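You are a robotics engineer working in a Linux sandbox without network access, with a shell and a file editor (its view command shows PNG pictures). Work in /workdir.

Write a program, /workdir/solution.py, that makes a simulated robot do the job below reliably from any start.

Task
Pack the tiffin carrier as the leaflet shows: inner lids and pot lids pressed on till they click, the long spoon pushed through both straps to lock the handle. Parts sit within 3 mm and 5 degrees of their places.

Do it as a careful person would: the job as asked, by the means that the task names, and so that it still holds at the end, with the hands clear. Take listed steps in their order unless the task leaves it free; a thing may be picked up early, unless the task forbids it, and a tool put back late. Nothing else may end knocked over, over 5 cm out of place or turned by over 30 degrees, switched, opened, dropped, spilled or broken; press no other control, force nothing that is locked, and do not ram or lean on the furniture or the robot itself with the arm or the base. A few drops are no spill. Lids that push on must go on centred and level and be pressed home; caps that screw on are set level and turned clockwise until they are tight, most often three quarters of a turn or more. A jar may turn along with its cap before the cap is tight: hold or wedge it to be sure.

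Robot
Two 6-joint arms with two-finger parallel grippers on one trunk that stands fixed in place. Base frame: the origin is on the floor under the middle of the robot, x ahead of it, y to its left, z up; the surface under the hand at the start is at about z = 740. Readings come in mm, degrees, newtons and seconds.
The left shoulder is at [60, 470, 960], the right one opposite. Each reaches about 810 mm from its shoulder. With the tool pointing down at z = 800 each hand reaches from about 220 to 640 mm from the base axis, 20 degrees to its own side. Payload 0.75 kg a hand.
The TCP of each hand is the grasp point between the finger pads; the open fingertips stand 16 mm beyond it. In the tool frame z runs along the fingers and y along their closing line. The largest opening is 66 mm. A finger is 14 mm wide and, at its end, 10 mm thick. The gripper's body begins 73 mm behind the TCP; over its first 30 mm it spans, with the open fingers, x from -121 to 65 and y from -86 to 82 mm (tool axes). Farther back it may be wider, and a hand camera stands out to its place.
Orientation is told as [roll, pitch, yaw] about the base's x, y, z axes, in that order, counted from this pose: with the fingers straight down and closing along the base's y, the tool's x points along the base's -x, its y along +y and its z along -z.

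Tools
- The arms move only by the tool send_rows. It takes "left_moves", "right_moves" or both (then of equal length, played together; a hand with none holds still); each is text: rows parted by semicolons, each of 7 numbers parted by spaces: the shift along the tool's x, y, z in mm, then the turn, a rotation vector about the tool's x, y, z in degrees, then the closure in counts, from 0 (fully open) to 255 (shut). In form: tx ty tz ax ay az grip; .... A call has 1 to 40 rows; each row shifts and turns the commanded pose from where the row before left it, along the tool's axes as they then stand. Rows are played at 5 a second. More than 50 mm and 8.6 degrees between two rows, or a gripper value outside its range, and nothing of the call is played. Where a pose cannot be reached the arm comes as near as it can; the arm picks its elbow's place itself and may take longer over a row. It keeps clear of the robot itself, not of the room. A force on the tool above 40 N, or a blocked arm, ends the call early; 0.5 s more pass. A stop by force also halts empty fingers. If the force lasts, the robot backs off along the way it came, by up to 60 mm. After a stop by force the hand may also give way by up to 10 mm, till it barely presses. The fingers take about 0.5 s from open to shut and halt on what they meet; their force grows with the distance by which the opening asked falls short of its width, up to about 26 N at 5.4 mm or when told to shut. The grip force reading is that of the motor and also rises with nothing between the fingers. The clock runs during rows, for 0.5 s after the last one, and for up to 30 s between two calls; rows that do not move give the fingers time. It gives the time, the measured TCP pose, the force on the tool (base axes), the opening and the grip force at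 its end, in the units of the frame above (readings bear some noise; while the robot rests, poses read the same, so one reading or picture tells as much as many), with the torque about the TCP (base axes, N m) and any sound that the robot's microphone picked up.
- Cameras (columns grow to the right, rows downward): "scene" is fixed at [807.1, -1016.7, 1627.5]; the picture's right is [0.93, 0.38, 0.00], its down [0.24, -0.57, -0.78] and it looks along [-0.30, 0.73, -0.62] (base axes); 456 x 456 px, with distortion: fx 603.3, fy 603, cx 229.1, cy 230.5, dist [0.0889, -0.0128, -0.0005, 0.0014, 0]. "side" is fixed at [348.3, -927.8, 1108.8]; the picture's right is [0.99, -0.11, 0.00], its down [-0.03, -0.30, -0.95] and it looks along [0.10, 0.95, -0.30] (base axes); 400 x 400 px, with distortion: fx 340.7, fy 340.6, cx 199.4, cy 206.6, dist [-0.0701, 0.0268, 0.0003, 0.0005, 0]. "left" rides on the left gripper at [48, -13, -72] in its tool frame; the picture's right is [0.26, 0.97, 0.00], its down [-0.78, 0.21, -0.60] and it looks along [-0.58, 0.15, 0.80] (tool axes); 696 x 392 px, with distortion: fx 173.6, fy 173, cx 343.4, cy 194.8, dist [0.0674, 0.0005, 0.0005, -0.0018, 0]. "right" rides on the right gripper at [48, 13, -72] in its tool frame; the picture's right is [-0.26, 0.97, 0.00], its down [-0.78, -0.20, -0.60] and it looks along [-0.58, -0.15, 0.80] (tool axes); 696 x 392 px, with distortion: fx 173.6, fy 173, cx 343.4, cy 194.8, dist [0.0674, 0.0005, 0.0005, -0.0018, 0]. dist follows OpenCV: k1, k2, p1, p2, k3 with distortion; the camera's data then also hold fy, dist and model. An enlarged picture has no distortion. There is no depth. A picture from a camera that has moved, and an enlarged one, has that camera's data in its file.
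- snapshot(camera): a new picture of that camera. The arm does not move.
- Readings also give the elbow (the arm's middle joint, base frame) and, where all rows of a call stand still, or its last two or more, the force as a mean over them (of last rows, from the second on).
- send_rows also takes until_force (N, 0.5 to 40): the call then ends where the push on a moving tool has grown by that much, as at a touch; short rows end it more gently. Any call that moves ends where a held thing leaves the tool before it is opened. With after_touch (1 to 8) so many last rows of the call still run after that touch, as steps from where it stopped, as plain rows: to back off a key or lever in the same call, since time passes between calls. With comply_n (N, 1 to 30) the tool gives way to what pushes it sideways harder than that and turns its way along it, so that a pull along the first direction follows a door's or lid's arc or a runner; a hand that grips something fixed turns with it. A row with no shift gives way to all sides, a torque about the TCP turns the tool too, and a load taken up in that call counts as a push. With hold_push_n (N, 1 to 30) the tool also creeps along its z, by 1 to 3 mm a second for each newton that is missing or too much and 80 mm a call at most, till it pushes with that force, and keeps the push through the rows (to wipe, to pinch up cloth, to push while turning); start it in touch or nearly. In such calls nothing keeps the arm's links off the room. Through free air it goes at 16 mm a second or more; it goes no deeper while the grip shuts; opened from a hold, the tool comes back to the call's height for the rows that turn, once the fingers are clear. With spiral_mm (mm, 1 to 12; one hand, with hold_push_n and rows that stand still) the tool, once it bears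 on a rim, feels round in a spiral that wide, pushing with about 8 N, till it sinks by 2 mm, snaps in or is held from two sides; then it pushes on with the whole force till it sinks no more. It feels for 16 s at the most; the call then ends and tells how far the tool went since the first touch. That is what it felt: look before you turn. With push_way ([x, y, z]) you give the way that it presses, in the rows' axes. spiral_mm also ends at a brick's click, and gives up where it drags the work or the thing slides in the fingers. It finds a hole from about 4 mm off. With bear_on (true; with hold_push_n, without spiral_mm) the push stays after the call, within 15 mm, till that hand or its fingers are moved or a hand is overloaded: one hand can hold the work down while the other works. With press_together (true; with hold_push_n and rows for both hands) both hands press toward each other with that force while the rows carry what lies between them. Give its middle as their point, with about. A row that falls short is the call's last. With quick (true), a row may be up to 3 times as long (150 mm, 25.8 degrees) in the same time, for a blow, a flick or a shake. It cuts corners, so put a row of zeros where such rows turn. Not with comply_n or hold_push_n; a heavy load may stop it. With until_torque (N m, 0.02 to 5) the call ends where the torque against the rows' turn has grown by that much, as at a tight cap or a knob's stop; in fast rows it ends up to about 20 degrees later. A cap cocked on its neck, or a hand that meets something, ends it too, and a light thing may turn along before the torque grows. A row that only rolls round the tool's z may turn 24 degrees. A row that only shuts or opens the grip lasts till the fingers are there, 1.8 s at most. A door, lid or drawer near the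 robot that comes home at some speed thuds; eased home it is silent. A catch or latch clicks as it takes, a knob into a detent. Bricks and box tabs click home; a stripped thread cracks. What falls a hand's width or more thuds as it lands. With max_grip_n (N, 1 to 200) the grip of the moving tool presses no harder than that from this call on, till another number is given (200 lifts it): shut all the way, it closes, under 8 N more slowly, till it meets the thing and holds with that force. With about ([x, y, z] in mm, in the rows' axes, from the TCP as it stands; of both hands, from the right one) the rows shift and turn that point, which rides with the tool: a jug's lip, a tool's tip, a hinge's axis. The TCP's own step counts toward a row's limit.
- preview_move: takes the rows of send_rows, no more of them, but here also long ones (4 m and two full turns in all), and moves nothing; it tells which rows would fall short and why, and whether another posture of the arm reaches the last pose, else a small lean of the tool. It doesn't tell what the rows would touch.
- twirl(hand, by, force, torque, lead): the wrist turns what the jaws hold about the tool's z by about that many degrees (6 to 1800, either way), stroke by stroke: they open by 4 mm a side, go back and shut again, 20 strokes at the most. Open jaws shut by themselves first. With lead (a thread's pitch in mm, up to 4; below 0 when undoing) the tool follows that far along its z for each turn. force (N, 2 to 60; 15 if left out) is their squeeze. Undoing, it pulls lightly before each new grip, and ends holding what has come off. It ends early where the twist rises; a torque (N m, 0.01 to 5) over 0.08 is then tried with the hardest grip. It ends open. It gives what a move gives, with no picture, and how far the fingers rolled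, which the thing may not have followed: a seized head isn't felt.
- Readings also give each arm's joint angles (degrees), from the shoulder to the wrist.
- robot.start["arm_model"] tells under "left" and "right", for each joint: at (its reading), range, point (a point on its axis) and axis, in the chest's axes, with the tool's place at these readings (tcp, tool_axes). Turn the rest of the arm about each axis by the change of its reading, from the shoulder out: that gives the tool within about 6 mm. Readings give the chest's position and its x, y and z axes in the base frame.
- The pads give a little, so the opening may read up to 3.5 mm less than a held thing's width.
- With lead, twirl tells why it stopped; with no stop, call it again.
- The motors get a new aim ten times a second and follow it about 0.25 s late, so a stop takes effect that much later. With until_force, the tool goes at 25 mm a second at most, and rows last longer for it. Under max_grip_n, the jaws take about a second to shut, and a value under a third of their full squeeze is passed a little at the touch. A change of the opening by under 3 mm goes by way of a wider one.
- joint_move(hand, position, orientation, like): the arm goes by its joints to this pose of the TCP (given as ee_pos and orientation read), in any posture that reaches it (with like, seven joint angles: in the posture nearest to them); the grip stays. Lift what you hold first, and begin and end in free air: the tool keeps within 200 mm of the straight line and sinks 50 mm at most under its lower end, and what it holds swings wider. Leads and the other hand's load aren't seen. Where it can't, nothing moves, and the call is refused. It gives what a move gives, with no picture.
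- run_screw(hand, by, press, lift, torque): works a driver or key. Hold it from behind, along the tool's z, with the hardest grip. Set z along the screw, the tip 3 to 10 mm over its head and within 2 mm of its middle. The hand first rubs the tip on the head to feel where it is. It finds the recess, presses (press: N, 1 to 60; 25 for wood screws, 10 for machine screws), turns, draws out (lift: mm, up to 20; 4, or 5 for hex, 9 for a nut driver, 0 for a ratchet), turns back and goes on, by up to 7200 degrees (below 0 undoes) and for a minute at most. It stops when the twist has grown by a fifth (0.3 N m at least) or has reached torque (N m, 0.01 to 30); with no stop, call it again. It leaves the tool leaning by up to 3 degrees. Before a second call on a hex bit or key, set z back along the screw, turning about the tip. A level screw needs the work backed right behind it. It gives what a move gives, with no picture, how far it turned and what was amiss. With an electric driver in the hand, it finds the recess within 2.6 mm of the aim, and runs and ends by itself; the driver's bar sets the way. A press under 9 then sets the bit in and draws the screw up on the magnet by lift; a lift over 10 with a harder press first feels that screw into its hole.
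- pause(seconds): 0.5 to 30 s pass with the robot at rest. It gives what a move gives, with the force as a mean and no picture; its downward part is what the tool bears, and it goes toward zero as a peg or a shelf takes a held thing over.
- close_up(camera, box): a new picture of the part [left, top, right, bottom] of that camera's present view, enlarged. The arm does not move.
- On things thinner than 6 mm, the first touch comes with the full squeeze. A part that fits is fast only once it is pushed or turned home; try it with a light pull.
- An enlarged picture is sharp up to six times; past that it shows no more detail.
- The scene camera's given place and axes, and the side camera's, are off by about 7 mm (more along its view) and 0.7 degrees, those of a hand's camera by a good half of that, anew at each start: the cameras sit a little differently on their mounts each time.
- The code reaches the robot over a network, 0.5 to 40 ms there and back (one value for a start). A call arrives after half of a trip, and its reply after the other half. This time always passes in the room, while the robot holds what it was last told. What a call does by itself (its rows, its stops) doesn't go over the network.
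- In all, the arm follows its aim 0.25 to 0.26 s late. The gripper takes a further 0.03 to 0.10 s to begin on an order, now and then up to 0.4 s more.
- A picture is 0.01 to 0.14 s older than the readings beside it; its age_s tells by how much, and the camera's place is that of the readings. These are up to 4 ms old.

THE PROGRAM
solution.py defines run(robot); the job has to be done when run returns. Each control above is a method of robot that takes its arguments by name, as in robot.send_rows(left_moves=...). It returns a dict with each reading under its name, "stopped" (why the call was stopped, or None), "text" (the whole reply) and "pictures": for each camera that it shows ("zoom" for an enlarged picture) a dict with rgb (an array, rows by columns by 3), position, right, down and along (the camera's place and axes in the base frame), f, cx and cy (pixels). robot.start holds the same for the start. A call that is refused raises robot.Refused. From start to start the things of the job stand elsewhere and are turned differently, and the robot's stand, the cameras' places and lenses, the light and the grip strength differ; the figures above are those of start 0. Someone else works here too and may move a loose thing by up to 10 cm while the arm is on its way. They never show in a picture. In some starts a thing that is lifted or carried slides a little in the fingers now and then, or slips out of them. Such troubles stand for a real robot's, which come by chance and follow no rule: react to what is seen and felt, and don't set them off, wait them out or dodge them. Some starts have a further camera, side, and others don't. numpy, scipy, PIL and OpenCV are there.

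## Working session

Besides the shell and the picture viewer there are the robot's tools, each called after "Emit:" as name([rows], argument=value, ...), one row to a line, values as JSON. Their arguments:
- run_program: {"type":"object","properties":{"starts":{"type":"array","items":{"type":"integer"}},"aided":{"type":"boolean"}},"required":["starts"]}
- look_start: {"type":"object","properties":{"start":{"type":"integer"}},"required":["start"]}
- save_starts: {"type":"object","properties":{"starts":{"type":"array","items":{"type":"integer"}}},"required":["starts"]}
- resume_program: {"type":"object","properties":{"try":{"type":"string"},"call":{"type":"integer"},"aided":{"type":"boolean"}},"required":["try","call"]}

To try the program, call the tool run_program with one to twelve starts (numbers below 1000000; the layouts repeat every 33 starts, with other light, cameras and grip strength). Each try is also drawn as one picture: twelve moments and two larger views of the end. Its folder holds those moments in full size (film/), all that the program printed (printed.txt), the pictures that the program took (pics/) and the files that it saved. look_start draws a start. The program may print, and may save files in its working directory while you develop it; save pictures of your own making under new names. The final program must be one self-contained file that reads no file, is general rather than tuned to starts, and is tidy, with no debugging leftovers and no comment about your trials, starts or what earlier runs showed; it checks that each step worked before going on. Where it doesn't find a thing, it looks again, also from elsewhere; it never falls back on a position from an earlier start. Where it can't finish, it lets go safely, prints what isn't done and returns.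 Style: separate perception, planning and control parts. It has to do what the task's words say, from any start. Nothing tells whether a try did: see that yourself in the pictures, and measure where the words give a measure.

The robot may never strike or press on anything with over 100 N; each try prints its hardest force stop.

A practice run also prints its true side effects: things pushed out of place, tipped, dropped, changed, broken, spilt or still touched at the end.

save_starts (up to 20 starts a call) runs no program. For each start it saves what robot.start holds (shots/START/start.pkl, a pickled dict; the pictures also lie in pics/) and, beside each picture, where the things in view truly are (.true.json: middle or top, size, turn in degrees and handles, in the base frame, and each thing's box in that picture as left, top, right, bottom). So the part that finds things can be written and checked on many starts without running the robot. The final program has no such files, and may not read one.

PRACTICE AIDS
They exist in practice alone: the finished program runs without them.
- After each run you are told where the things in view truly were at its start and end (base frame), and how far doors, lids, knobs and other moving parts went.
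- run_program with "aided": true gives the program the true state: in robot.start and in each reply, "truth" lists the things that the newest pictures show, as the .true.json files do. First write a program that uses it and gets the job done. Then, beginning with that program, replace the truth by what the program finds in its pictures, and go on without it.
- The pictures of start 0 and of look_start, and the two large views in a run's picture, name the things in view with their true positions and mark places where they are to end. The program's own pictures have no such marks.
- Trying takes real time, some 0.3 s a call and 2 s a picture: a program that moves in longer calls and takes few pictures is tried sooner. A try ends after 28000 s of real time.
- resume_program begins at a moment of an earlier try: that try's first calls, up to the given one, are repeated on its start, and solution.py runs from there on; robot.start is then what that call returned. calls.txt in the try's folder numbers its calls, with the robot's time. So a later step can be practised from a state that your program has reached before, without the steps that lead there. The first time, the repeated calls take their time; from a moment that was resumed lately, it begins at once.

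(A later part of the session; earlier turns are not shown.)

Emit:
run_program(starts=[201,203,205,208,210,213,216,220,221,224,225,229], aided=true)

```text
start 201: the program ran to its end; ended at 695 s after 523 calls; force stops 0; side effects: none; picture: runs/036_start201/film.png
truly, at the start (base frame, mm): carrier frame middle [415.0, 20.0, 875.0], turned -90.0 degrees; rice tier middle [550.0, -140.0, 777.0], turned -90.0 degrees; dal tier middle [550.0, 180.0, 777.0], turned -90.0 degrees; rasam tier middle [587.0, 319.0, 777.0], turned 86.0 degrees; empty tier middle [400.0, -140.0, 777.0], turned -90.0 degrees; spice powder pot middle [515.0, -255.0, 762.0], turned -90.0 degrees; cashew pot middle [517.0, -325.0, 762.0], turned 111.0 degrees; carrier lid middle [570.0, 20.0, 764.0], turned -90.0 degrees; carrier handle middle [335.0, -280.0, 777.0], turned -90.0 degrees; long spoon middle [312.0, 28.0, 768.0], turned -90.0 degrees; inner lid middle [400.0, 180.0, 758.0], turned -90.0 degrees; inner lid middle [337.0, 393.0, 758.0], turned 172.0 degrees; pot lid middle [425.0, -335.0, 760.0], turned -90.0 degrees; pot lid middle [425.0, -255.0, 760.0], turned -90.0 degrees; spoon rest middle [312.0, 45.0, 760.0], turned -90.0 degrees; blue board middle [460.0, 20.0, 745.0], turned -90.0 degrees
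truly, at the end (base frame, mm): carrier frame middle [415.0, 21.0, 875.0], turned -90.0 degrees; rice tier middle [415.0, 22.0, 781.0], turned -69.0 degrees; dal tier middle [415.0, 21.0, 830.0], turned -120.0 degrees; rasam tier middle [415.0, 22.0, 879.0], turned 85.0 degrees; empty tier middle [414.0, 23.0, 928.0], turned -78.0 degrees; spice powder pot middle [515.0, -255.0, 762.0], turned -90.0 degrees; cashew pot middle [517.0, -325.0, 762.0], turned 111.0 degrees; carrier lid middle [414.0, 22.0, 964.0], turned -31.0 degrees; carrier handle middle [416.0, 21.0, 1005.0], turned 90.0 degrees; long spoon middle [415.0, -1.0, 983.0], turned -90.0 degrees; inner lid middle [400.0, 180.0, 758.0], turned -90.0 degrees; inner lid middle [337.0, 393.0, 758.0], turned 172.0 degrees; pot lid middle [425.0, -335.0, 760.0], turned -90.0 degrees; pot lid middle [425.0, -255.0, 760.0], turned -90.0 degrees; orange t-shirt middle [389.0, 612.0, 778.0]
handle: tipped on purpose
The carrier is packed.

start 203: the program ran to its end; ended at 763 s after 517 calls; force stops 0; side effects: none; picture: runs/036_start203/film.png
truly, at the start (base frame, mm): carrier frame middle [465.0, 70.0, 875.0], turned -90.0 degrees; rice tier middle [600.0, -90.0, 777.0], turned -90.0 degrees; dal tier middle [716.0, 264.0, 773.0], turned 59.0 degrees; rasam tier middle [587.0, 442.0, 777.0], turned -80.0 degrees; empty tier middle [450.0, -90.0, 777.0], turned -90.0 degrees; spice powder pot middle [534.0, -276.0, 762.0], turned -139.0 degrees; cashew pot middle [533.0, -369.0, 759.0], turned 38.0 degrees; carrier lid middle [620.0, 70.0, 764.0], turned -90.0 degrees; carrier handle middle [385.0, -230.0, 777.0], turned -90.0 degrees; long spoon middle [362.0, 78.0,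 768.0], turned -90.0 degrees; inner lid middle [450.0, 230.0, 758.0], turned -90.0 degrees; inner lid middle [359.0, 410.0, 758.0], turned 69.0 degrees; pot lid middle [629.0, -346.0, 760.0], turned -163.0 degrees; pot lid middle [475.0, -205.0, 760.0], turned -90.0 degrees; spoon rest middle [362.0, 95.0, 760.0], turned -90.0 degrees; blue board middle [510.0, 70.0, 745.0], turned -90.0 degrees
truly, at the end (base frame, mm): carrier frame middle [465.0, 70.0, 875.0], turned -90.0 degrees; rice tier middle [465.0, 69.0, 781.0], turned -109.0 degrees; dal tier middle [464.0, 70.0, 830.0], turned 98.0 degrees; rasam tier middle [464.0, 70.0, 879.0], turned -132.0 degrees; empty tier middle [464.0, 71.0, 928.0], turned -80.0 degrees; spice powder pot middle [534.0, -276.0, 762.0], turned -139.0 degrees; cashew pot middle [533.0, -370.0, 759.0], turned 38.0 degrees; carrier lid middle [464.0, 70.0, 964.0], turned -40.0 degrees; carrier handle middle [465.0, 71.0, 1005.0], turned 90.0 degrees; long spoon middle [465.0, 49.0, 983.0], turned -90.0 degrees; inner lid middle [450.0, 230.0, 758.0], turned -90.0 degrees; inner lid middle [359.0, 410.0, 758.0], turned 69.0 degrees; pot lid middle [629.0, -346.0, 760.0], turned -163.0 degrees; pot lid middle [475.0, -205.0, 760.0], turned -90.0 degrees
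rice tier: the rice tier is not where it was
handle: tipped on purpose
The carrier is packed.

start 205: the program ran to its end; ended at 786 s after 546 calls; force stops 0; side effects: none; picture: runs/036_start205/film.png
truly, at the start (base frame, mm): carrier frame middle [465.0, 20.0, 875.0], turned -90.0 degrees; rice tier middle [600.0, -140.0, 777.0], turned -90.0 degrees; dal tier middle [600.0, 180.0, 777.0], turned -90.0 degrees; rasam tier middle [568.0, 354.0, 777.0], turned -156.0 degrees; empty tier middle [450.0, -140.0, 777.0], turned -90.0 degrees; spice powder pot middle [659.0, -248.0, 762.0], turned 177.0 degrees; cashew pot middle [518.0, -420.0, 759.0], turned -158.0 degrees; carrier lid middle [620.0, 20.0, 764.0], turned -90.0 degrees; carrier handle middle [385.0, -280.0, 777.0], turned -90.0 degrees; long spoon middle [362.0, 28.0, 768.0], turned -90.0 degrees; inner lid middle [450.0, 180.0, 758.0], turned -90.0 degrees; inner lid middle [373.0, 317.0, 758.0], turned -164.0 degrees; pot lid middle [475.0, -335.0, 760.0], turned -90.0 degrees; pot lid middle [475.0, -255.0, 760.0], turned -90.0 degrees; spoon rest middle [362.0, 45.0, 760.0], turned -90.0 degrees; blue board middle [510.0, 20.0, 745.0], turned -90.0 degrees
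truly, at the end (base frame, mm): carrier frame middle [464.0, 20.0, 875.0], turned -92.0 degrees; rice tier middle [464.0, 20.0, 781.0], turned -69.0 degrees; dal tier middle [463.0, 19.0, 830.0], turned -122.0 degrees; rasam tier middle [462.0, 19.0, 879.0], turned 163.0 degrees; empty tier middle [462.0, 20.0, 928.0], turned -80.0 degrees; spice powder pot middle [659.0, -248.0, 762.0], turned 177.0 degrees; cashew pot middle [518.0, -420.0, 759.0], turned -158.0 degrees; carrier lid middle [463.0, 19.0, 964.0], turned -48.0 degrees; carrier handle middle [463.0, 20.0, 1005.0], turned 89.0 degrees; long spoon middle [461.0, 1.0, 983.0], turned -92.0 degrees; inner lid middle [450.0, 180.0, 758.0], turned -90.0 degrees; inner lid middle [373.0, 317.0, 758.0], turned -164.0 degrees; pot lid middle [475.0, -335.0, 760.0], turned -90.0 degrees; pot lid middle [475.0, -255.0, 760.0], turned -90.0 degrees; orange t-shirt middle [439.0, 612.0, 778.0]
rasam tier: the rasam tier is not where it was
handle: tipped on purpose
The carrier is packed.

start 208: the program ran to its end; ended at 719 s after 554 calls; force stops 0; side effects: none; picture: runs/036_start208/film.png
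truly, at the start (base frame, mm): carrier frame middle [465.0, -30.0, 875.0], turned -90.0 degrees; rice tier middle [616.0, -194.0, 777.0], turned -77.0 degrees; dal tier middle [590.0, 129.0, 777.0], turned 163.0 degrees; rasam tier middle [663.0, 293.0, 777.0], turned -5.0 degrees; empty tier middle [450.0, -190.0, 777.0], turned -90.0 degrees; spice powder pot middle [589.0, -307.0, 762.0], turned 173.0 degrees; cashew pot middle [560.0, -474.0, 758.0], turned -128.0 degrees; carrier lid middle [626.0, -37.0, 764.0], turned -169.0 degrees; carrier handle middle [338.0, -323.0, 777.0], turned 106.0 degrees; long spoon middle [362.0, -22.0, 768.0], turned -90.0 degrees; inner lid middle [450.0, 130.0, 758.0], turned -90.0 degrees; inner lid middle [449.0, 319.0, 758.0], turned 55.0 degrees; pot lid middle [478.0, -399.0, 760.0], turned -160.0 degrees; pot lid middle [475.0, -305.0, 760.0], turned -90.0 degrees; spoon rest middle [362.0, -5.0, 760.0], turned -90.0 degrees; blue board middle [510.0, -30.0, 745.0], turned -90.0 degrees
truly, at the end (base frame, mm): carrier frame middle [465.0, -30.0, 875.0], turned -89.0 degrees; rice tier middle [465.0, -30.0, 781.0], turned -56.0 degrees; dal tier middle [465.0, -30.0, 830.0], turned -157.0 degrees; rasam tier middle [466.0, -31.0, 879.0], turned -42.0 degrees; empty tier middle [465.0, -30.0, 928.0], turned -79.0 degrees; spice powder pot middle [589.0, -307.0, 762.0], turned 173.0 degrees; cashew pot middle [560.0, -474.0, 758.0], turned -128.0 degrees; carrier lid middle [466.0, -29.0, 964.0], turned 143.0 degrees; carrier handle middle [465.0, -29.0, 1005.0], turned -88.0 degrees; long spoon middle [464.0, -50.0, 984.0], turned -90.0 degrees; inner lid middle [450.0, 130.0, 758.0], turned -90.0 degrees; inner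 lid middle [449.0, 319.0, 758.0], turned 55.0 degrees; pot lid middle [478.0, -399.0, 760.0], turned -160.0 degrees; pot lid middle [475.0, -305.0, 760.0], turned -90.0 degrees; orange t-shirt middle [439.0, 562.0, 778.0]
handle: tipped on purpose
The carrier is packed.

start 210: the program ran to its end; ended at 641 s after 466 calls; force stops 0; side effects: none; picture: runs/036_start210/film.png
truly, at the start (base frame, mm): carrier frame middle [465.0, -30.0, 875.0], turned -90.0 degrees; rice tier middle [600.0, -190.0, 777.0], turned -90.0 degrees; dal tier middle [648.0, 112.0, 777.0], turned -93.0 degrees; rasam tier middle [562.0, 282.0, 777.0], turned 104.0 degrees; empty tier middle [450.0, -190.0, 777.0], turned -90.0 degrees; spice powder pot middle [322.0, -221.0, 759.0], turned -54.0 degrees; cashew pot middle [543.0, -401.0, 762.0], turned 97.0 degrees; carrier lid middle [620.0, -30.0, 764.0], turned -90.0 degrees; carrier handle middle [385.0, -330.0, 777.0], turned -90.0 degrees; long spoon middle [362.0, -22.0, 768.0], turned -90.0 degrees; inner lid middle [450.0, 130.0, 758.0], turned -90.0 degrees; inner lid middle [364.0, 306.0, 758.0], turned -32.0 degrees; pot lid middle [475.0, -385.0, 760.0], turned -90.0 degrees; pot lid middle [475.0, -305.0, 760.0], turned -90.0 degrees; spoon rest middle [362.0, -5.0, 760.0], turned -90.0 degrees; blue board middle [510.0, -30.0, 745.0], turned -90.0 degrees
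truly, at the end (base frame, mm): carrier frame middle [465.0, -30.0, 875.0], turned -90.0 degrees; rice tier middle [464.0, -30.0, 781.0], turned -70.0 degrees; dal tier middle [464.0, -29.0, 830.0], turned -72.0 degrees; rasam tier middle [464.0, -30.0, 879.0], turned 43.0 degrees; empty tier middle [465.0, -30.0, 928.0], turned -81.0 degrees; spice powder pot middle [322.0, -221.0, 758.0], turned -54.0 degrees; cashew pot middle [543.0, -401.0, 762.0], turned 97.0 degrees; carrier lid middle [466.0, -31.0, 964.0], turned -141.0 degrees; carrier handle middle [465.0, -30.0, 1005.0], turned 91.0 degrees; long spoon middle [464.0, -48.0, 983.0], turned -91.0 degrees; inner lid middle [450.0, 130.0, 758.0], turned -90.0 degrees; inner lid middle [364.0, 306.0, 758.0], turned -32.0 degrees; pot lid middle [475.0, -385.0, 760.0], turned -90.0 degrees; pot lid middle [475.0, -305.0, 760.0], turned -90.0 degrees; orange t-shirt middle [439.0, 562.0, 778.0]
handle: tipped on purpose
The carrier is packed.

start 213: the program ran to its end; ended at 596 s after 494 calls; force stops 0; side effects: none; picture: runs/036_start213/film.png
truly, at the start (base frame, mm): carrier frame middle [465.0, -30.0, 875.0], turned -90.0 degrees; rice tier middle [600.0, -190.0, 777.0], turned -90.0 degrees; dal tier middle [674.0, 125.0, 777.0], turned -70.0 degrees; rasam tier middle [633.0, 304.0, 777.0], turned -52.0 degrees; empty tier middle [450.0, -190.0, 777.0], turned -90.0 degrees; spice powder pot middle [565.0, -305.0, 762.0], turned -90.0 degrees; cashew pot middle [636.0, -395.0, 762.0], turned -100.0 degrees; carrier lid middle [617.0, -44.0, 764.0], turned 20.0 degrees; carrier handle middle [353.0, -287.0, 777.0], turned -88.0 degrees; long spoon middle [362.0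, -22.0, 768.0], turned -90.0 degrees; inner lid middle [507.0, 130.0, 758.0], turned -12.0 degrees; inner lid middle [417.0, 316.0, 758.0], turned -42.0 degrees; pot lid middle [527.0, -468.0, 757.0], turned -59.0 degrees; pot lid middle [443.0, -345.0, 760.0], turned -141.0 degrees; spoon rest middle [362.0, -5.0, 760.0], turned -90.0 degrees; blue board middle [510.0, -30.0, 745.0], turned -90.0 degrees
truly, at the end (base frame, mm): carrier frame middle [465.0, -30.0, 875.0], turned -90.0 degrees; rice tier middle [465.0, -30.0, 781.0], turned -70.0 degrees; dal tier middle [464.0, -30.0, 830.0], turned -59.0 degrees; rasam tier middle [465.0, -30.0, 879.0], turned -101.0 degrees; empty tier middle [465.0, -30.0, 928.0], turned -80.0 degrees; spice powder pot middle [565.0, -305.0, 762.0], turned -90.0 degrees; cashew pot middle [636.0, -395.0, 762.0], turned -100.0 degrees; carrier lid middle [466.0, -29.0, 964.0], turned -25.0 degrees; carrier handle middle [465.0, -30.0, 1005.0], turned 91.0 degrees; long spoon middle [465.0, -50.0, 983.0], turned -90.0 degrees; inner lid middle [507.0, 130.0, 758.0], turned -12.0 degrees; inner lid middle [417.0, 316.0, 758.0], turned -42.0 degrees; pot lid middle [527.0, -469.0, 757.0], turned -59.0 degrees; pot lid middle [443.0, -345.0, 760.0], turned -141.0 degrees; orange t-shirt middle [438.0, 562.0, 778.0]
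The carrier is packed.

start 216: the program ran to its end; ended at 593 s after 504 calls; force stops 0; side effects: none; picture: runs/036_start216/film.png
truly, at the start (base frame, mm): carrier frame middle [415.0, -30.0, 875.0], turned -90.0 degrees; rice tier middle [550.0, -190.0, 777.0], turned -90.0 degrees; dal tier middle [550.0, 130.0, 777.0], turned -90.0 degrees; rasam tier middle [559.0, 309.0, 777.0], turned -131.0 degrees; empty tier middle [400.0, -190.0, 777.0], turned -90.0 degrees; spice powder pot middle [605.0, -323.0, 762.0], turned 134.0 degrees; cashew pot middle [534.0, -409.0, 762.0], turned 112.0 degrees; carrier lid middle [570.0, -30.0, 764.0], turned -90.0 degrees; carrier handle middle [335.0, -330.0, 777.0], turned -90.0 degrees; long spoon middle [312.0, -22.0, 768.0], turned -90.0 degrees; inner lid middle [400.0, 130.0, 758.0], turned -90.0 degrees; inner lid middle [329.0, 348.0, 758.0], turned 172.0 degrees; pot lid middle [447.0, -440.0, 760.0], turned 33.0 degrees; pot lid middle [425.0, -305.0, 760.0], turned -90.0 degrees; spoon rest middle [312.0, -5.0, 760.0], turned -90.0 degrees; blue board middle [460.0, -30.0, 745.0], turned -90.0 degrees
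truly, at the end (base frame, mm): carrier frame middle [418.0, -29.0, 875.0], turned -87.0 degrees; rice tier middle [417.0, -29.0, 781.0], turned -77.0 degrees; dal tier middle [417.0, -28.0, 830.0], turned -118.0 degrees; rasam tier middle [417.0, -29.0, 879.0], turned 173.0 degrees; empty tier middle [417.0, -30.0, 928.0], turned -77.0 degrees; spice powder pot middle [605.0, -323.0, 762.0], turned 134.0 degrees; cashew pot middle [534.0, -409.0, 762.0], turned 112.0 degrees; carrier lid middle [417.0, -29.0, 964.0], turned -146.0 degrees; carrier handle middle [418.0, -29.0, 1005.0], turned -88.0 degrees; long spoon middle [418.0, -49.0, 983.0], turned -87.0 degrees; inner lid middle [400.0, 130.0, 758.0], turned -90.0 degrees; inner lid middle [329.0, 348.0, 758.0], turned 172.0 degrees; pot lid middle [447.0, -440.0, 760.0], turned 33.0 degrees; pot lid middle [425.0, -305.0, 760.0], turned -90.0 degrees; orange t-shirt middle [388.0, 562.0, 778.0]
The carrier is packed.

start 220: the program ran to its end; ended at 1485 s after 806 calls; force stops 0; side effects: none; picture: runs/036_start220/film.png
truly, at the start (base frame, mm): carrier frame middle [422.0, 78.0, 875.0], turned 82.0 degrees; rice tier middle [550.0, -90.0, 777.0], turned -90.0 degrees; dal tier middle [614.0, 201.0, 777.0], turned 1.0 degrees; rasam tier middle [630.0, 351.0, 777.0], turned 97.0 degrees; empty tier middle [400.0, -90.0, 777.0], turned -90.0 degrees; spice powder pot middle [494.0, -224.0, 762.0], turned 13.0 degrees; cashew pot middle [395.0, -315.0, 762.0], turned 163.0 degrees; carrier lid middle [570.0, 70.0, 764.0], turned -90.0 degrees; carrier handle middle [335.0, -230.0, 777.0], turned -90.0 degrees; long spoon middle [312.0, 78.0, 768.0], turned -90.0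 degrees; inner lid middle [474.0, 335.0, 758.0], turned 83.0 degrees; inner lid middle [318.0, 433.0, 758.0], turned -27.0 degrees; pot lid middle [468.0, -378.0, 755.0], turned -85.0 degrees; pot lid middle [425.0, -205.0, 760.0], turned -90.0 degrees; spoon rest middle [312.0, 95.0, 760.0], turned -90.0 degrees; blue board middle [460.0, 70.0, 745.0], turned -90.0 degrees
truly, at the end (base frame, mm): carrier frame middle [422.0, 79.0, 875.0], turned 81.0 degrees; rice tier middle [422.0, 79.0, 781.0], turned -78.0 degrees; dal tier middle [421.0, 79.0, 830.0], turned -19.0 degrees; rasam tier middle [421.0, 80.0, 879.0], turned 58.0 degrees; empty tier middle [421.0, 81.0, 928.0], turned -13.0 degrees; spice powder pot middle [494.0, -224.0, 762.0], turned 13.0 degrees; cashew pot middle [395.0, -315.0, 762.0], turned 163.0 degrees; carrier lid middle [422.0, 80.0, 964.0], turned -19.0 degrees; carrier handle middle [422.0, 80.0, 1005.0], turned 81.0 degrees; long spoon middle [282.0, 65.0, 758.0], turned -34.0 degrees; inner lid middle [474.0, 335.0, 758.0], turned 83.0 degrees; inner lid middle [318.0, 433.0, 758.0], turned -27.0 degrees; pot lid middle [468.0, -378.0, 755.0], turned -85.0 degrees; pot lid middle [425.0, -205.0, 760.0], turned -90.0 degrees
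empty tier: stopped in row 14 (left hand): the held thing left the tool; the commanded pose is now the measured one
empty tier: the left hand doesn't get where it was sent
handle: tipped on purpose
spoon: no hand can bring the spoon to its place
spoon: no hand can bring the spoon to its place
aborted

start 221: the program ran to its end; ended at 664 s after 543 calls; force stops 0; side effects: none; picture: runs/036_start221/film.png
truly, at the start (base frame, mm): carrier frame middle [426.0, -2.0, 875.0], turned 178.0 degrees; rice tier middle [550.0, -140.0, 777.0], turned -90.0 degrees; dal tier middle [621.0, 207.0, 777.0], turned 178.0 degrees; rasam tier middle [552.0, 377.0, 777.0], turned 61.0 degrees; empty tier middle [400.0, -140.0, 777.0], turned -90.0 degrees; spice powder pot middle [494.0, -253.0, 762.0], turned 85.0 degrees; cashew pot middle [574.0, -388.0, 762.0], turned -24.0 degrees; carrier lid middle [569.0, 44.0, 764.0], turned 82.0 degrees; carrier handle middle [335.0, -280.0, 777.0], turned -90.0 degrees; long spoon middle [312.0, 28.0, 768.0], turned -90.0 degrees; inner lid middle [400.0, 180.0, 758.0], turned -90.0 degrees; inner lid middle [353.0, 361.0, 758.0], turned 176.0 degrees; pot lid middle [474.0, -357.0, 760.0], turned 121.0 degrees; pot lid middle [425.0, -255.0, 760.0], turned -90.0 degrees; spoon rest middle [312.0, 45.0, 760.0], turned -90.0 degrees; blue board middle [460.0, 20.0, 745.0], turned -90.0 degrees
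truly, at the end (base frame, mm): carrier frame middle [425.0, -2.0, 875.0], turned 178.0 degrees; rice tier middle [424.0, -2.0, 781.0], turned -72.0 degrees; dal tier middle [424.0, -1.0, 830.0], turned 168.0 degrees; rasam tier middle [425.0, -1.0, 879.0], turned 29.0 degrees; empty tier middle [425.0, -1.0, 928.0], turned -134.0 degrees; spice powder pot middle [494.0, -253.0, 762.0], turned 85.0 degrees; cashew pot middle [574.0, -388.0, 762.0], turned -24.0 degrees; carrier lid middle [424.0, -1.0, 964.0], turned 75.0 degrees; carrier handle middle [426.0, -1.0, 1005.0], turned 177.0 degrees; long spoon middle [405.0, -2.0, 983.0], turned 178.0 degrees; inner lid middle [400.0, 180.0, 758.0], turned -90.0 degrees; inner lid middle [353.0, 361.0, 758.0], turned 176.0 degrees; pot lid middle [474.0, -357.0, 760.0], turned 121.0 degrees; pot lid middle [425.0, -255.0, 760.0], turned -90.0 degrees; orange t-shirt middle [389.0, 612.0, 778.0]
The carrier is packed.

start 224: the program ran to its end; ended at 665 s after 516 calls; force stops 0; side effects: none; picture: runs/036_start224/film.png
truly, at the start (base frame, mm): carrier frame middle [415.0, 20.0, 875.0], turned -90.0 degrees; rice tier middle [579.0, -220.0, 777.0], turned 0.0 degrees; dal tier middle [595.0, 180.0, 777.0], turned -85.0 degrees; rasam tier middle [641.0, 363.0, 776.0], turned -170.0 degrees; empty tier middle [400.0, -140.0, 777.0], turned -90.0 degrees; spice powder pot middle [356.0, -389.0, 762.0], turned 3.0 degrees; cashew pot middle [499.0, -393.0, 762.0], turned -168.0 degrees; carrier lid middle [570.0, 20.0, 764.0], turned -90.0 degrees; carrier handle middle [335.0, -280.0, 777.0], turned -90.0 degrees; long spoon middle [312.0, 28.0, 768.0], turned -90.0 degrees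; inner lid middle [319.0, 208.0, 758.0], turned 89.0 degrees; inner lid middle [422.0, 354.0, 758.0], turned -90.0 degrees; pot lid middle [603.0, -340.0, 760.0], turned 44.0 degrees; pot lid middle [451.0, -271.0, 760.0], turned -69.0 degrees; spoon rest middle [312.0, 45.0, 760.0], turned -90.0 degrees; blue board middle [460.0, 20.0, 745.0], turned -90.0 degrees
truly, at the end (base frame, mm): carrier frame middle [415.0, 20.0, 875.0], turned -90.0 degrees; rice tier middle [414.0, 20.0, 781.0], turned 32.0 degrees; dal tier middle [415.0, 20.0, 830.0], turned -106.0 degrees; rasam tier middle [415.0, 20.0, 879.0], turned 170.0 degrees; empty tier middle [415.0, 21.0, 928.0], turned -80.0 degrees; spice powder pot middle [356.0, -389.0, 762.0], turned 3.0 degrees; cashew pot middle [499.0, -393.0, 762.0], turned -168.0 degrees; carrier lid middle [415.0, 20.0, 964.0], turned -29.0 degrees; carrier handle middle [416.0, 20.0, 1005.0], turned 90.0 degrees; long spoon middle [415.0, 1.0, 983.0], turned -89.0 degrees; inner lid middle [319.0, 208.0, 758.0], turned 89.0 degrees; inner lid middle [422.0, 354.0, 758.0], turned -90.0 degrees; pot lid middle [603.0, -340.0, 760.0], turned 44.0 degrees; pot lid middle [451.0, -271.0, 760.0], turned -69.0 degrees; orange t-shirt middle [388.0, 612.0, 778.0]
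handle: tipped on purpose
The carrier is packed.

start 225: the program ran to its end; ended at 579 s after 473 calls; force stops 0; side effects: none; picture: runs/036_start225/film.png
truly, at the start (base frame, mm): carrier frame middle [415.0, 70.0, 875.0], turned -90.0 degrees; rice tier middle [578.0, -68.0, 777.0], turned 1.0 degrees; dal tier middle [599.0, 225.0, 777.0], turned -25.0 degrees; rasam tier middle [581.0, 404.0, 777.0], turned 82.0 degrees; empty tier middle [415.0, -77.0, 777.0], turned 179.0 degrees; spice powder pot middle [515.0, -205.0, 762.0], turned -90.0 degrees; cashew pot middle [512.0, -302.0, 762.0], turned -132.0 degrees; carrier lid middle [570.0, 70.0, 764.0], turned -90.0 degrees; carrier handle middle [257.0, -201.0, 767.0], turned 88.0 degrees; long spoon middle [312.0, 78.0, 768.0], turned -90.0 degrees; inner lid middle [400.0, 230.0, 758.0], turned -90.0 degrees; inner lid middle [419.0, 411.0, 758.0], turned 14.0 degrees; pot lid middle [416.0, -291.0, 760.0], turned -30.0 degrees; pot lid middle [425.0, -205.0, 760.0], turned -90.0 degrees; spoon rest middle [312.0, 95.0, 760.0], turned -90.0 degrees; blue board middle [460.0, 70.0, 745.0], turned -90.0 degrees
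truly, at the end (base frame, mm): carrier frame middle [415.0, 71.0, 875.0], turned -91.0 degrees; rice tier middle [414.0, 71.0, 781.0], turned -16.0 degrees; dal tier middle [415.0, 71.0, 830.0], turned -55.0 degrees; rasam tier middle [414.0, 72.0, 879.0], turned 31.0 degrees; empty tier middle [415.0, 71.0, 928.0], turned 178.0 degrees; spice powder pot middle [515.0, -205.0, 762.0], turned -90.0 degrees; cashew pot middle [512.0, -302.0, 762.0], turned -132.0 degrees; carrier lid middle [414.0, 71.0, 964.0], turned -27.0 degrees; carrier handle middle [416.0, 70.0, 1005.0], turned 89.0 degrees; long spoon middle [414.0, 50.0, 983.0], turned -91.0 degrees; inner lid middle [400.0, 230.0, 758.0], turned -90.0 degrees; inner lid middle [419.0, 411.0, 758.0], turned 13.0 degrees; pot lid middle [416.0, -291.0, 760.0], turned -30.0 degrees; pot lid middle [425.0, -205.0, 760.0], turned -90.0 degrees
The carrier is packed.

start 229: the program ran to its end; ended at 450 s after 245 calls; force stops 0; side effects: tiffin rasam is still touched; picture: runs/036_start229/film.png
truly, at the start (base frame, mm): carrier frame middle [415.0, -30.0, 875.0], turned -90.0 degrees; rice tier middle [550.0, -190.0, 777.0], turned -90.0 degrees; dal tier middle [670.0, 129.0, 773.0], turned -89.0 degrees; rasam tier middle [592.0, 330.0, 777.0], turned -153.0 degrees; empty tier middle [400.0, -190.0, 777.0], turned -90.0 degrees; spice powder pot middle [515.0, -305.0, 762.0], turned -90.0 degrees; cashew pot middle [510.0, -414.0, 762.0], turned 129.0 degrees; carrier lid middle [570.0, -30.0, 764.0], turned -90.0 degrees; carrier handle middle [335.0, -330.0, 777.0], turned -90.0 degrees; long spoon middle [312.0, -22.0, 768.0], turned -90.0 degrees; inner lid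 middle [431.0, 121.0, 758.0], turned 116.0 degrees; inner lid middle [385.0, 308.0, 758.0], turned -135.0 degrees; pot lid middle [601.0, -414.0, 760.0], turned -43.0 degrees; pot lid middle [425.0, -305.0, 760.0], turned -90.0 degrees; spoon rest middle [312.0, -5.0, 760.0], turned -90.0 degrees; blue board middle [460.0, -30.0, 745.0], turned -90.0 degrees
truly, at the end (base frame, mm): carrier frame middle [415.0, -30.0, 875.0], turned -90.0 degrees; rice tier middle [414.0, -30.0, 781.0], turned -68.0 degrees; dal tier middle [415.0, -30.0, 830.0], turned -90.0 degrees; rasam tier middle [232.0, -42.0, 772.0], turned 145.0 degrees; empty tier middle [400.0, -190.0, 777.0], turned -90.0 degrees; spice powder pot middle [515.0, -305.0, 762.0], turned -90.0 degrees; cashew pot middle [510.0, -414.0, 762.0], turned 129.0 degrees; carrier lid middle [570.0, -30.0, 764.0], turned -90.0 degrees; carrier handle middle [335.0, -330.0, 777.0], turned -90.0 degrees; long spoon middle [313.0, -22.0, 768.0], turned -90.0 degrees; inner lid middle [432.0, 121.0, 758.0], turned 115.0 degrees; inner lid middle [386.0, 308.0, 758.0], turned -135.0 degrees; pot lid middle [601.0, -414.0, 760.0], turned -43.0 degrees; pot lid middle [425.0, -305.0, 760.0], turned -90.0 degrees; spoon rest middle [312.0, -5.0, 760.0], turned -90.0 degrees; blue board middle [460.0, -30.0, 745.0], turned -90.0 degrees
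rasam tier: stopped in row 8 (left hand): the held thing left the tool; the commanded pose is now the measured one
rasam tier: the right hand doesn't get where it was sent
rasam tier: the right hand doesn't get where it was sent
aborted
```

```bash
cd /workdir; cat dev/lg.sh; for s in 201 203 205 208 210 213 216 221 224 225; do echo "#### $s $(head -1 runs/036_start$s/log.txt)"; awk '/== pick spoon/{p=1} p' runs/036_start$s/log.txt | grep -E "pick|inspect|MISHAP" | cut -c1-220; done
```

```text
#!/bin/bash
# lg.sh run 'from pattern' lines
grep -v -E "^\S+ \S+     [a-z]" /workdir/runs/$1/log.txt | grep -m1 -A${3:-400} -E "$2" | cut -c1-210 | sed 's/  */ /g'
#### 201 forced True -3.5
[407 585] == pick spoon right rating 26 tilt 29 heading 90>93 
[494 655]    inspect False stack -1,0 0,0 -1,0 -2,-1 | (-2.8 3.1 -1.7) 9.6 TRUE(-4.0 0.8 -3.0) tilt 11 frame (415.0 21.0) -90.0 W3 W4 745/75 388/64 =375/69
[499 658]    inspect False stack -1,0 0,0 -1,0 -2,-1 | (-3.3 2.9 -1.6) 9.7 TRUE(-4.0 1.0 -3.0) tilt 11 frame (415.0 21.0) -90.0 W4 W2 652/80 404/67 =382/72
[499 658] == pick spoon right rating 32 tilt 16 heading 90>91 again
[521 687]    inspect True stack -1,0 0,0 -1,0 -2,-1 | (0.7 1.4 -1.2) 4.9 TRUE(-0.0 -0.3 -3.0) tilt 11 frame (415.0 21.0) -90.0 W4 W4 717/75 385/69 =415/76
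#### 203 forced True 0.0
[427 685] == pick spoon right rating 27 tilt 29 heading 88>92 
[515 754]    inspect True stack 0,-1 0,-1 1,0 -1,-1 | (-0.2 0.8 0.2) 0.3 TRUE(-1.0 0.1 -3.0) tilt 11 frame (465.0 70.0) -90.0 W3 W4 824/80 FAIL392/55 =FAIL444/58
#### 205 forced True 0.0
[429 670] == pick spoon right rating 28 tilt 30 heading 91>93 
[517 746]    inspect False stack 1,-1 0,0 1,-2 0,-2 | (-5.0 -0.2 0.2) 11.9 TRUE(-6.9 -2.7 -2.0) tilt 79 frame (464.0 20.0) -92.0 W3 W8 628/78 414/61 =425/64
[522 749]    inspect False stack 1,-1 0,0 1,-2 0,-2 | (-6.3 -0.1 -0.3) 7.1 TRUE(-6.9 -2.7 -2.0) tilt 79 frame (464.0 20.0) -92.0 W4 W10 607/81 400/60 =420/64
[522 749] == pick spoon right rating 31 tilt 23 heading 89>89 again
[544 778]    inspect True stack 1,-1 0,0 1,-2 0,-2 | (-0.7 -1.3 -0.4) 0.2 TRUE(-3.0 -2.8 -3.0) tilt 34 frame (464.0 20.0) -92.0 W2 W5 635/77 FAIL418/55 =FAIL419/58
#### 208 forced True 0.0
[382 549] == pick spoon right rating 26 tilt 30 heading 89>93 
[469 614]    inspect False stack 1,-0 -0,-1 -0,-1 1,-1 | (1.8 2.9 -0.6) 10.8 TRUE(2.0 -0.1 -3.0) tilt 11 frame (465.0 -29.0) -90.0 W2 W4 724/79 435/71 =434/72
[474 617]    inspect False stack 1,-0 -0,-1 -0,-1 1,-1 | (2.5 3.0 -0.4) 10.0 TRUE(2.0 -0.2 -3.0) tilt 11 frame (465.0 -29.0) -90.0 W2 W2 656/76 421/68 =436/75
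[474 617] == pick spoon right rating 32 tilt 15 heading 89>90 again
[497 647]    inspect False stack 1,0 0,-1 0,-1 1,-1 | (-2.0 0.2 -0.1) 10.7 TRUE(-2.0 -0.9 -3.0) tilt 11 frame (465.0 -29.0) -90.0 W2 W3 678/83 450/68 =449/76
[502 650]    inspect False stack 1,-0 -0,-1 -0,-1 1,-1 | (-1.3 1.0 -0.9) 3.9 TRUE(-2.0 -1.2 -3.0) tilt 11 frame (465.0 -29.0) -90.0 W1 W2 714/78 423/64 =411/68
[502 650] == pick spoon right rating 31 tilt 22 heading 90>90 again
[524 679]    inspect False stack 1,0 0,-1 0,-1 1,-1 | (-1.9 -2.3 2.6) 11.0 TRUE(-2.0 -1.0 -3.0) tilt 11 frame (465.0 -29.0) -90.0 W2 W3 724/77 452/65 =466/64
[529 682]    inspect False stack 1,-0 -0,-1 -0,-1 1,-1 | (-2.0 -0.1 -2.0) 11.4 TRUE(-2.0 -1.0 -3.0) tilt 11 frame (465.0 -29.0) -90.0 W2 W2 725/81 355/72 =370/76
[529 682] == pick spoon right rating 31 tilt 8 heading 91>90 again
[552 711]    inspect True stack 1,1 0,0 0,0 0,0 | (-0.0 -0.7 0.6) 0.4 TRUE(-2.0 -1.5 -2.0) tilt 71 frame (465.0 -30.0) -89.0 W3 W5 730/80 447/63 =FAIL443/59
#### 210 forced True 0.0
[350 538] == pick spoon right rating 27 tilt 30 heading 89>93 
[438 602]    inspect False stack -0,-1 -1,-1 -0,-1 0,0 | (-1.7 0.8 -0.9) 9.4 TRUE(-3.0 -1.1 -3.0) tilt 11 frame (465.0 -30.0) -90.0 W4 W4 575/68 FAIL356/58 =307/62
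[443 606]    inspect False stack 0,-1 -1,-1 0,-1 0,0 | (-2.1 -0.5 0.4) 11.0 TRUE(-3.0 -0.9 -3.0) tilt 11 frame (465.0 -30.0) -90.0 W2 W1 569/77 390/67 =393/67
[443 606] == pick spoon right rating 32 tilt 15 heading 89>90 again
[464 634]    inspect True stack 0,-1 -1,-1 0,-1 0,0 | (-0.8 0.4 -0.0) 0.1 TRUE(-4.0 -1.0 -3.0) tilt 11 frame (465.0 -30.0) -90.0 W4 W2 592/69 FAIL404/57 =FAIL404/58
#### 213 forced False -3.5
[375 490] == pick spoon right rating 27 tilt 30 heading 89>94 
[463 555]    inspect False stack 0,0 -0,-1 0,0 0,0 | (-1.9 3.4 -0.2) 5.0 TRUE(-3.0 0.7 -3.0) tilt 6 frame (465.0 -30.0) -90.0 W1 W3 632/82 387/72 =386/74
[468 558]    inspect False stack 0,0 -0,-1 0,0 0,0 | (-2.7 3.4 -0.1) 5.6 TRUE(-3.0 0.9 -3.0) tilt 6 frame (465.0 -30.0) -90.0 W2 W3 588/82 383/76 =382/76
[468 558] == pick spoon right rating 31 tilt 16 heading 89>91 again
[492 589]    inspect True stack 0,0 -0,-1 0,0 0,0 | (-0.8 0.3 0.8) 9.9 TRUE(-2.0 -0.2 -3.0) tilt 11 frame (465.0 -30.0) -90.0 W2 W2 626/81 409/72 =413/72
#### 216 forced False 3.5
[314 420] == pick spoon right rating 22 tilt 40 heading 85>97 
[444 522]    inspect False stack 0,0 -1,0 0,0 0,0 | (3.0 0.1 0.7) 9.6 TRUE(2.1 0.8 -3.0) tilt 11 frame (417.0 -29.0) -88.0 W3 WFAIL17 687/69 296/76 =295/77
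[449 525]    inspect False stack 0,0 -1,0 0,0 0,0 | (5.4 3.0 -1.1) 9.7 TRUE(2.0 1.3 -3.0) tilt 11 frame (417.0 -29.0) -88.0 W2 WFAIL4 641/82 310/72 =310/74
[449 525] == pick spoon right rating 32 tilt 9 heading 94>93 again
[474 556]    inspect False stack -0,-1 -1,-1 -0,-1 1,-1 | (-4.1 0.9 -0.0) 11.8 TRUE(-6.0 -1.5 -3.0) tilt 11 frame (418.0 -29.0) -87.0 W3 WFAIL22 646/80 325/70 =326/72
[479 559]    inspect False stack -0,-1 -1,-1 -0,-1 1,-1 | (-5.1 0.8 -0.9) 1.4 TRUE(-6.1 -2.0 -3.0) tilt 11 frame (418.0 -29.0) -87.0 W5 WFAIL42 635/68 305/67 =281/70
[479 559] == pick spoon right rating 32 tilt 14 heading 91>92 again
[502 586]    inspect True stack -0,-1 -1,-1 -0,-1 1,-1 | (-0.8 -0.6 0.1) 9.1 TRUE(-2.0 -1.3 -3.0) tilt 11 frame (418.0 -29.0) -87.0 W4 WFAIL18 652/66 273/74 =288/74
#### 221 forced False 0.0
[336 428] == pick spoon right rating 22 tilt 40 heading 86>5 
[423 500]    inspect False stack 0,-1 1,0 1,0 1,-1 | (-4.0 1.4 -2.2) 11.8 TRUE(-4.0 0.4 -3.0) tilt 11 frame (426.0 -2.0) 178.0 W2 W21 678/79 419/73 =372/74
[430 510]    inspect False stack 0,-1 1,0 1,0 1,-1 | (-4.4 0.6 -2.6) 11.4 TRUE(-4.0 0.3 -3.0) tilt 11 frame (426.0 -2.0) 178.0 W3 W1 627/80 377/77 =374/78
[430 510] == pick spoon left rating 31 tilt 22 heading -2>-1 again
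[452 540]    inspect False stack 0,-1 1,0 1,0 1,-1 | (-1.7 0.5 -2.6) 11.4 TRUE(-2.0 0.3 -3.0) tilt 11 frame (426.0 -2.0) 178.0 W4 W3 616/79 388/77 =384/79
[457 544]    inspect False stack 0,-1 1,0 1,0 1,-1 | (-2.0 0.3 -2.6) 11.4 TRUE(-2.0 0.3 -3.0) tilt 11 frame (426.0 -2.0) 178.0 W6 W6 680/76 387/78 =378/80
[457 544] == pick spoon left rating 30 tilt 30 heading 0>-1 again
[482 574]    inspect False stack -0,-1 1,-0 1,-0 1,-1 | (-2.0 -1.6 -2.7) 12.0 TRUE(-1.0 -2.1 -3.0) tilt 12 frame (426.0 -3.0) 179.0 W4 W2 654/72 379/71 =379/76
[489 586]    inspect False stack 0,-1 1,0 1,0 1,-1 | (-1.6 -1.0 -2.2) 12.6 TRUE(-1.0 -1.7 -3.0) tilt 12 frame (426.0 -3.0) 179.0 W3 W6 599/78 383/75 =360/76
[489 586] == pick spoon right rating 30 tilt 30 heading -0>-0 again
[512 616]    inspect False stack 0,-1 1,-1 1,-1 0,-1 | (-2.7 0.5 -2.3) 11.9 TRUE(-3.0 -0.5 -3.0) tilt 11 frame (425.0 -2.0) 178.0 W5 W8 666/77 434/75 =392/75
[519 627]    inspect False stack 0,-1 1,-1 1,-1 0,-1 | (-3.1 -0.2 -2.6) 11.3 TRUE(-3.0 -0.5 -3.0) tilt 11 frame (425.0 -2.0) 178.0 W3 W1 625/79 372/77 =363/79
[519 627] == pick spoon left rating 30 tilt 16 heading -3>-2 again
[541 656]    inspect True stack 0,-1 1,-1 1,0 0,-1 | (-1.4 1.3 -2.7) 11.5 TRUE(-2.0 0.5 -3.0) tilt 11 frame (425.0 -2.0) 178.0 W4 W3 627/75 379/74 =362/75
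#### 224 forced True -3.5
[397 558] == pick spoon right rating 27 tilt 30 heading 89>95 
[486 626]    inspect False stack 0,0 0,0 -0,-1 -1,0 | (-3.9 1.1 0.3) 0.4 TRUE(-5.0 0.7 -3.0) tilt 1 frame (415.0 20.0) -90.0 W1 W1 698/75 365/64 =357/68
[491 629]    inspect False stack 0,0 0,0 -0,-1 -1,0 | (-3.7 1.2 0.0) 0.5 TRUE(-5.0 0.8 -3.0) tilt 1 frame (415.0 20.0) -90.0 W3 W1 657/72 364/69 =362/66
[491 629] == pick spoon right rating 32 tilt 15 heading 90>91 again
[514 658]    inspect True stack 0,0 0,0 -0,-1 -1,0 | (-1.1 -0.4 1.3) 10.2 TRUE(-3.0 -0.3 -3.0) tilt 11 frame (415.0 20.0) -90.0 W4 W3 683/71 382/64 =375/65
#### 225 forced False 3.5
[329 440] == pick spoon right rating 23 tilt 40 heading 85>95 
[416 502]    inspect False stack -1,-1 0,0 -0,-1 0,0 | (3.8 2.9 0.7) 3.8 TRUE(4.0 0.7 -3.0) tilt 5 frame (415.0 71.0) -91.0 W2 W2 862/83 425/67 =428/67
[421 505]    inspect False stack -1,-1 0,0 -0,-1 0,0 | (4.0 2.8 0.6) 4.4 TRUE(4.0 0.8 -3.0) tilt 5 frame (415.0 71.0) -91.0 W3 W3 828/84 431/65 =428/68
[421 505] == pick spoon right rating 31 tilt 30 heading 90>90 again
[443 535]    inspect False stack -1,-1 0,0 -0,-1 0,0 | (-2.1 1.1 -0.8) 10.5 TRUE(-2.0 -2.3 -3.0) tilt 11 frame (415.0 71.0) -91.0 W3 W4 876/87 421/75 =418/73
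[448 539]    inspect False stack -1,-1 0,0 -0,-1 0,0 | (-2.0 0.2 0.3) 10.6 TRUE(-2.0 -2.1 -3.0) tilt 11 frame (415.0 71.0) -91.0 W3 W4 842/86 437/72 =437/75
[448 539] == pick spoon right rating 30 tilt 22 heading 89>91 again
[471 571]    inspect True stack -1,-1 0,0 -0,-1 0,0 | (-0.8 -2.6 -0.9) 10.1 TRUE(-1.0 -1.3 -3.0) tilt 11 frame (415.0 71.0) -91.0 W3 W3 865/87 446/68 =446/69
```

```bash
cd /workdir; awk '/== pick rasam|== pick tier/{n++} n>=3' runs/036_start229/log.txt | cut -c1-330 | tail -30; echo; grep -vE "glide|bear|align|route" runs/036_start220/log.txt | cut -c1-420 | tail -45
```

```text
[241 416] == pick rasam tier right rating 32 tilt 1 heading 120>110 
[245 450]    !! SHORT , approached as far as the arm can: row 3 (row 3: the arm would meet the robot's body; short by 9.0 mm and 1.0 degrees)
right joints allow a turn about the tool's z of: [220.0, -130.0]
chest position:
[245 450]    MISHAP the right hand doesn't get where it was sent 2220/75 137/82
[245 450] end cpu 144

[195 283]    lifted hand(1.6 -3.5 0.1)(0.3 -0.5 -3.5) lean 0.5/0 w 3.7 85/75
[196 288]    !! stopped in row 14 (left hand): the held thing left the tool; the commanded pose is now the measured one None
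[196 288]    MISHAP stopped in row 14 (left hand): the held thing left the tool; the commanded pose is now the measured one  q (-71.9 1.0 112.7 14.0 32.6 -26.1) first (-64.4 42.9 65.7 -3.8 36.5 8.7) last (-69.5 -3.3 109.9 10.1 38.6 -19.5) F (-0.3 0.3 1.4)
[302 523] survey missing ['spoon'] board (457.4 70.1) l(0.6 0.3 0.0 -1.2 2.8 0.3)(-6.6 2.9 4.7) r(1.0 0.5 0.1 -3.2 -1.4 -3.0)(2.7 -1.7 -1.9)
[302 523]     rasam tier(419.5 78.9 854.0) dal tier(419.0 78.7 805.0) rice tier(419.3 78.3 756.0) frame(419.7 78.4 752.0) empty tier(240.8 -24.9 743.2)^14 carrier lid(567.8 70.2 752.2) inner lid(470.8 335.3 753.5) inner lid(314.4 433.3 753.7) pot lid(423.4 -205.7 750.4) pot lid(466.1 -376.9 746.2)^13 cashew pot(393.0 -316.0 751.6) spice pot(492.7 -224.2 749.9) rest(648.6 -10.2 746.7)^13 handle(332.6 -230.8 750.8)
[302 523] == pick empty tier left rating 31 tilt 8 heading -160>-89 
[308 562]    !! SHORT , approached as far as the arm can: row 2 (row 2: the arm would meet the robot's body; short by 5.0 mm and 0.0 degrees)
right_ee_pos: [314.2, -370.8, 1144.4]
right_orientation: [6.1, -48.3, 59.8]
righ
[308 562]    MISHAP the left hand doesn't get where it was sent 2471/73 5234/74 3866/74 147/85 282/74
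[345 626] survey missing [] board (457.4 70.1) l(0.6 0.3 0.0 -1.2 2.8 0.3)(-6.6 2.9 4.7) r(1.0 0.5 0.1 -3.2 -1.4 -3.0)(2.7 -1.7 -1.9)
[345 626]     rasam tier(419.6 79.2 854.5) dal tier(419.2 79.1 805.5) rice tier(419.6 78.9 756.5) frame(420.0 78.9 752.4) empty tier(240.0 -23.7 741.8)^14 carrier lid(567.2 70.4 752.5) inner lid(314.7 433.5 753.7) inner lid(470.9 335.5 753.4) pot lid(423.2 -205.5 751.0) pot lid(466.4 -376.6 745.3)^15 cashew pot(393.4 -316.1 750.3) spice pot(492.7 -224.6 750.5) rest(649.8 -61.9 744.0)^14 spoon(663.4 -36.3 744.9)^41 ha
[345 626] == pick empty tier left rating 31 tilt 14 heading 180>-99 
[356 669]    grasp: seen-survey (-1.0 -1.9 1.4) tool err (1.3 0.5 0.3) width 2.4 2467/73 142/82 278/82
[359 672]    lifted hand(0.6 -0.6 0.0)(0.1 0.6 1.0) lean 14.5/15 w 2.4 91/93
[385 694]    inspect True stack 0,-1 -1,-1 0,0 0,0 | (0.7 -0.3 0.7) 0.1 TRUE(0.0 0.0 0.0) tilt 0 frame (422.0 79.0) 81.0 W2 WFAIL2 292/80 347/90 =357/91
[385 694] == pick carrier lid left rating 25 tilt 40 heading -96>-27 
[398 716]    grasp: seen-survey (1.3 -1.3 0.5) tool err (0.7 -0.3 0.6) width 26.7 159/91 300/91
[401 718]    lifted hand(-0.2 -0.9 0.0)(-0.1 0.1 0.0) lean 0.4/0 w 26.7 71/77
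[442 757]    inspect False stack -1,-1 0,-1 0,0 -2,-2 | (-1.1 -1.6 1.0) 0.2 TRUE(-0.8 -1.1 0.0) tilt 0 frame (422.0 79.0) 81.0 W2 WFAIL2 100/90 256/84 =321/89
[442 757] == pick carrier lid left rating 32 tilt 15 heading -27>-27 again
[451 772]    inspect False stack -1,-1 0,-1 0,0 -2,-2 | (-1.5 -1.2 2.6) 0.6 TRUE(-0.8 -1.1 0.0) tilt 0 frame (422.0 79.0) 81.0 212/77 W5 WFAIL2 FAIL150/60 322/67 =292/88
[457 780]    grasp: seen-survey (1.1 -0.4 -2.5) tool err (-0.2 0.4 0.2) width 26.7 
[479 795]    inspect False stack -1,-1 0,-1 0,0 -2,-1 | (-0.7 -1.8 1.9) 0.2 TRUE(-1.8 -1.3 0.0) tilt 0 frame (422.0 79.0) 81.0 W3 WFAIL1 86/90 270/92 =274/89
[479 795] == pick carrier lid left rating 32 tilt 22 heading -27>-28 again
[488 808]    inspect False stack -1,-1 0,-1 0,0 -2,-1 | (-1.1 -1.3 -0.3) 0.6 TRUE(-1.8 -1.3 0.0) tilt 0 frame (422.0 79.0) 81.0 233/78 W6 WFAIL3 287/71 71/84 =72/88
[494 815]    grasp: seen-survey (0.5 -0.7 1.1) tool err (-0.7 -0.1 0.5) width 26.3 
[511 825]    inspect True stack -1,-1 0,-1 1,0 -2,-1 | (-0.6 -0.8 1.7) 0.3 TRUE(-1.0 -0.2 0.0) tilt 0 frame (422.0 79.0) 81.0 W2 WFAIL3 88/90 274/86 =279/87
[514 834] == pick handle right rating 24 tilt 42 heading -74>97 
[524 851]    MISHAP tipped on purpose 278/84 525/80
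[628 1082] survey missing [] board (457.4 70.1) l(0.6 0.3 0.0 -1.2 2.8 0.3)(-6.6 2.9 4.7) r(1.0 0.5 0.1 -3.2 -1.4 -3.0)(2.7 -1.7 -1.9)
[628 1082]     rasam tier(419.2 79.7 854.7) dal tier(419.4 78.8 805.7) rice tier(419.8 78.7 756.7) frame(420.2 78.5 752.7) empty tier(419.5 79.9 903.7) carrier lid(420.5 79.9 952.7) inner lid(470.8 335.3 752.7) inner lid(314.2 433.5 753.0) pot lid(466.4 -376.7 745.4)^16 pot lid(423.3 -205.4 750.3) cashew pot(393.0 -316.3 751.0) spice pot(492.3 -223.9 751.2) rest(312.9 95.9 750.4) spoon(663.6 -258.4 742.1)^9 handle(35
[628 1082] == pick handle right rating 20 tilt 49 heading -83>103 
[639 1128]    grasp: seen-survey (0.4 -2.1 0.5) tool err (0.0 0.4 -0.8) width 14.9 2396/67 4870/68 3741/69 169/86 338/90
[642 1131]    lifted hand(1.0 0.2 -0.7)(1.4 -1.2 -0.1) lean 1.9/0 w 14.9 148/75
[667 1160]    inspect True stack -1,-1 0,-1 0,0 -2,-1 | (0.8 0.4 -0.8) 0.8 TRUE(-1.0 -0.1 0.0) tilt 0 frame (422.0 79.0) 81.0 W1 W2 97/83 664/61 =679/75
[667 1160]    MISHAP no hand can bring the spoon to its place 
[704 1225] survey missing [] board (457.4 70.1) l(0.6 0.3 0.0 -1.2 2.8 0.3)(-6.6 2.9 4.7) r(1.0 0.5 0.1 -3.2 -1.4 -3.0)(2.7 -1.7 -1.9)
[704 1225]     rasam tier(419.5 79.1 855.1) dal tier(419.4 79.0 806.1) rice tier(419.9 78.9 757.1) frame(420.4 79.3 753.1) empty tier(419.8 80.2 904.1) carrier lid(421.1 80.5 953.1) handle(421.0 78.5 980.2) inner lid(471.3 334.9 752.7) inner lid(314.9 433.0 752.7) pot lid(466.5 -376.7 745.6)^15 pot lid(423.5 -205.7 750.6) cashew pot(393.5 -315.8 751.0) spice pot(492.6 -224.7 750.4) rest(313.9 92.9 750.2) spoon(663.1 
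[704 1225]    MISHAP no hand can bring the spoon to its place 3324/66
[806 1485] survey missing [] board (457.4 70.1) l(0.6 0.3 0.0 -1.2 2.8 0.3)(-6.6 2.9 4.7) r(1.0 0.5 0.1 -3.2 -1.4 -3.0)(2.7 -1.7 -1.9)
[806 1485]     rasam tier(419.2 78.6 854.6) dal tier(419.1 78.3 805.6) rice tier(419.5 78.1 756.6) frame(420.0 78.6 752.6) empty tier(419.7 79.8 903.6) carrier lid(421.0 80.2 952.6) handle(420.9 78.3 979.7) inner lid(314.7 432.9 753.1) inner lid(470.8 335.1 752.8) pot lid(466.8 -377.0 745.0)^10 pot lid(423.6 -205.8 750.0) cashew pot(393.2 -316.3 751.0) spice pot(492.9 -224.5 750.0) rest(312.8 92.7 751.3) spoon(663.0 
[806 1485]    MISHAP no hand can bring the spoon to its place 3396/67 6961/65 5131/63
[806 1485] end cpu 498
```

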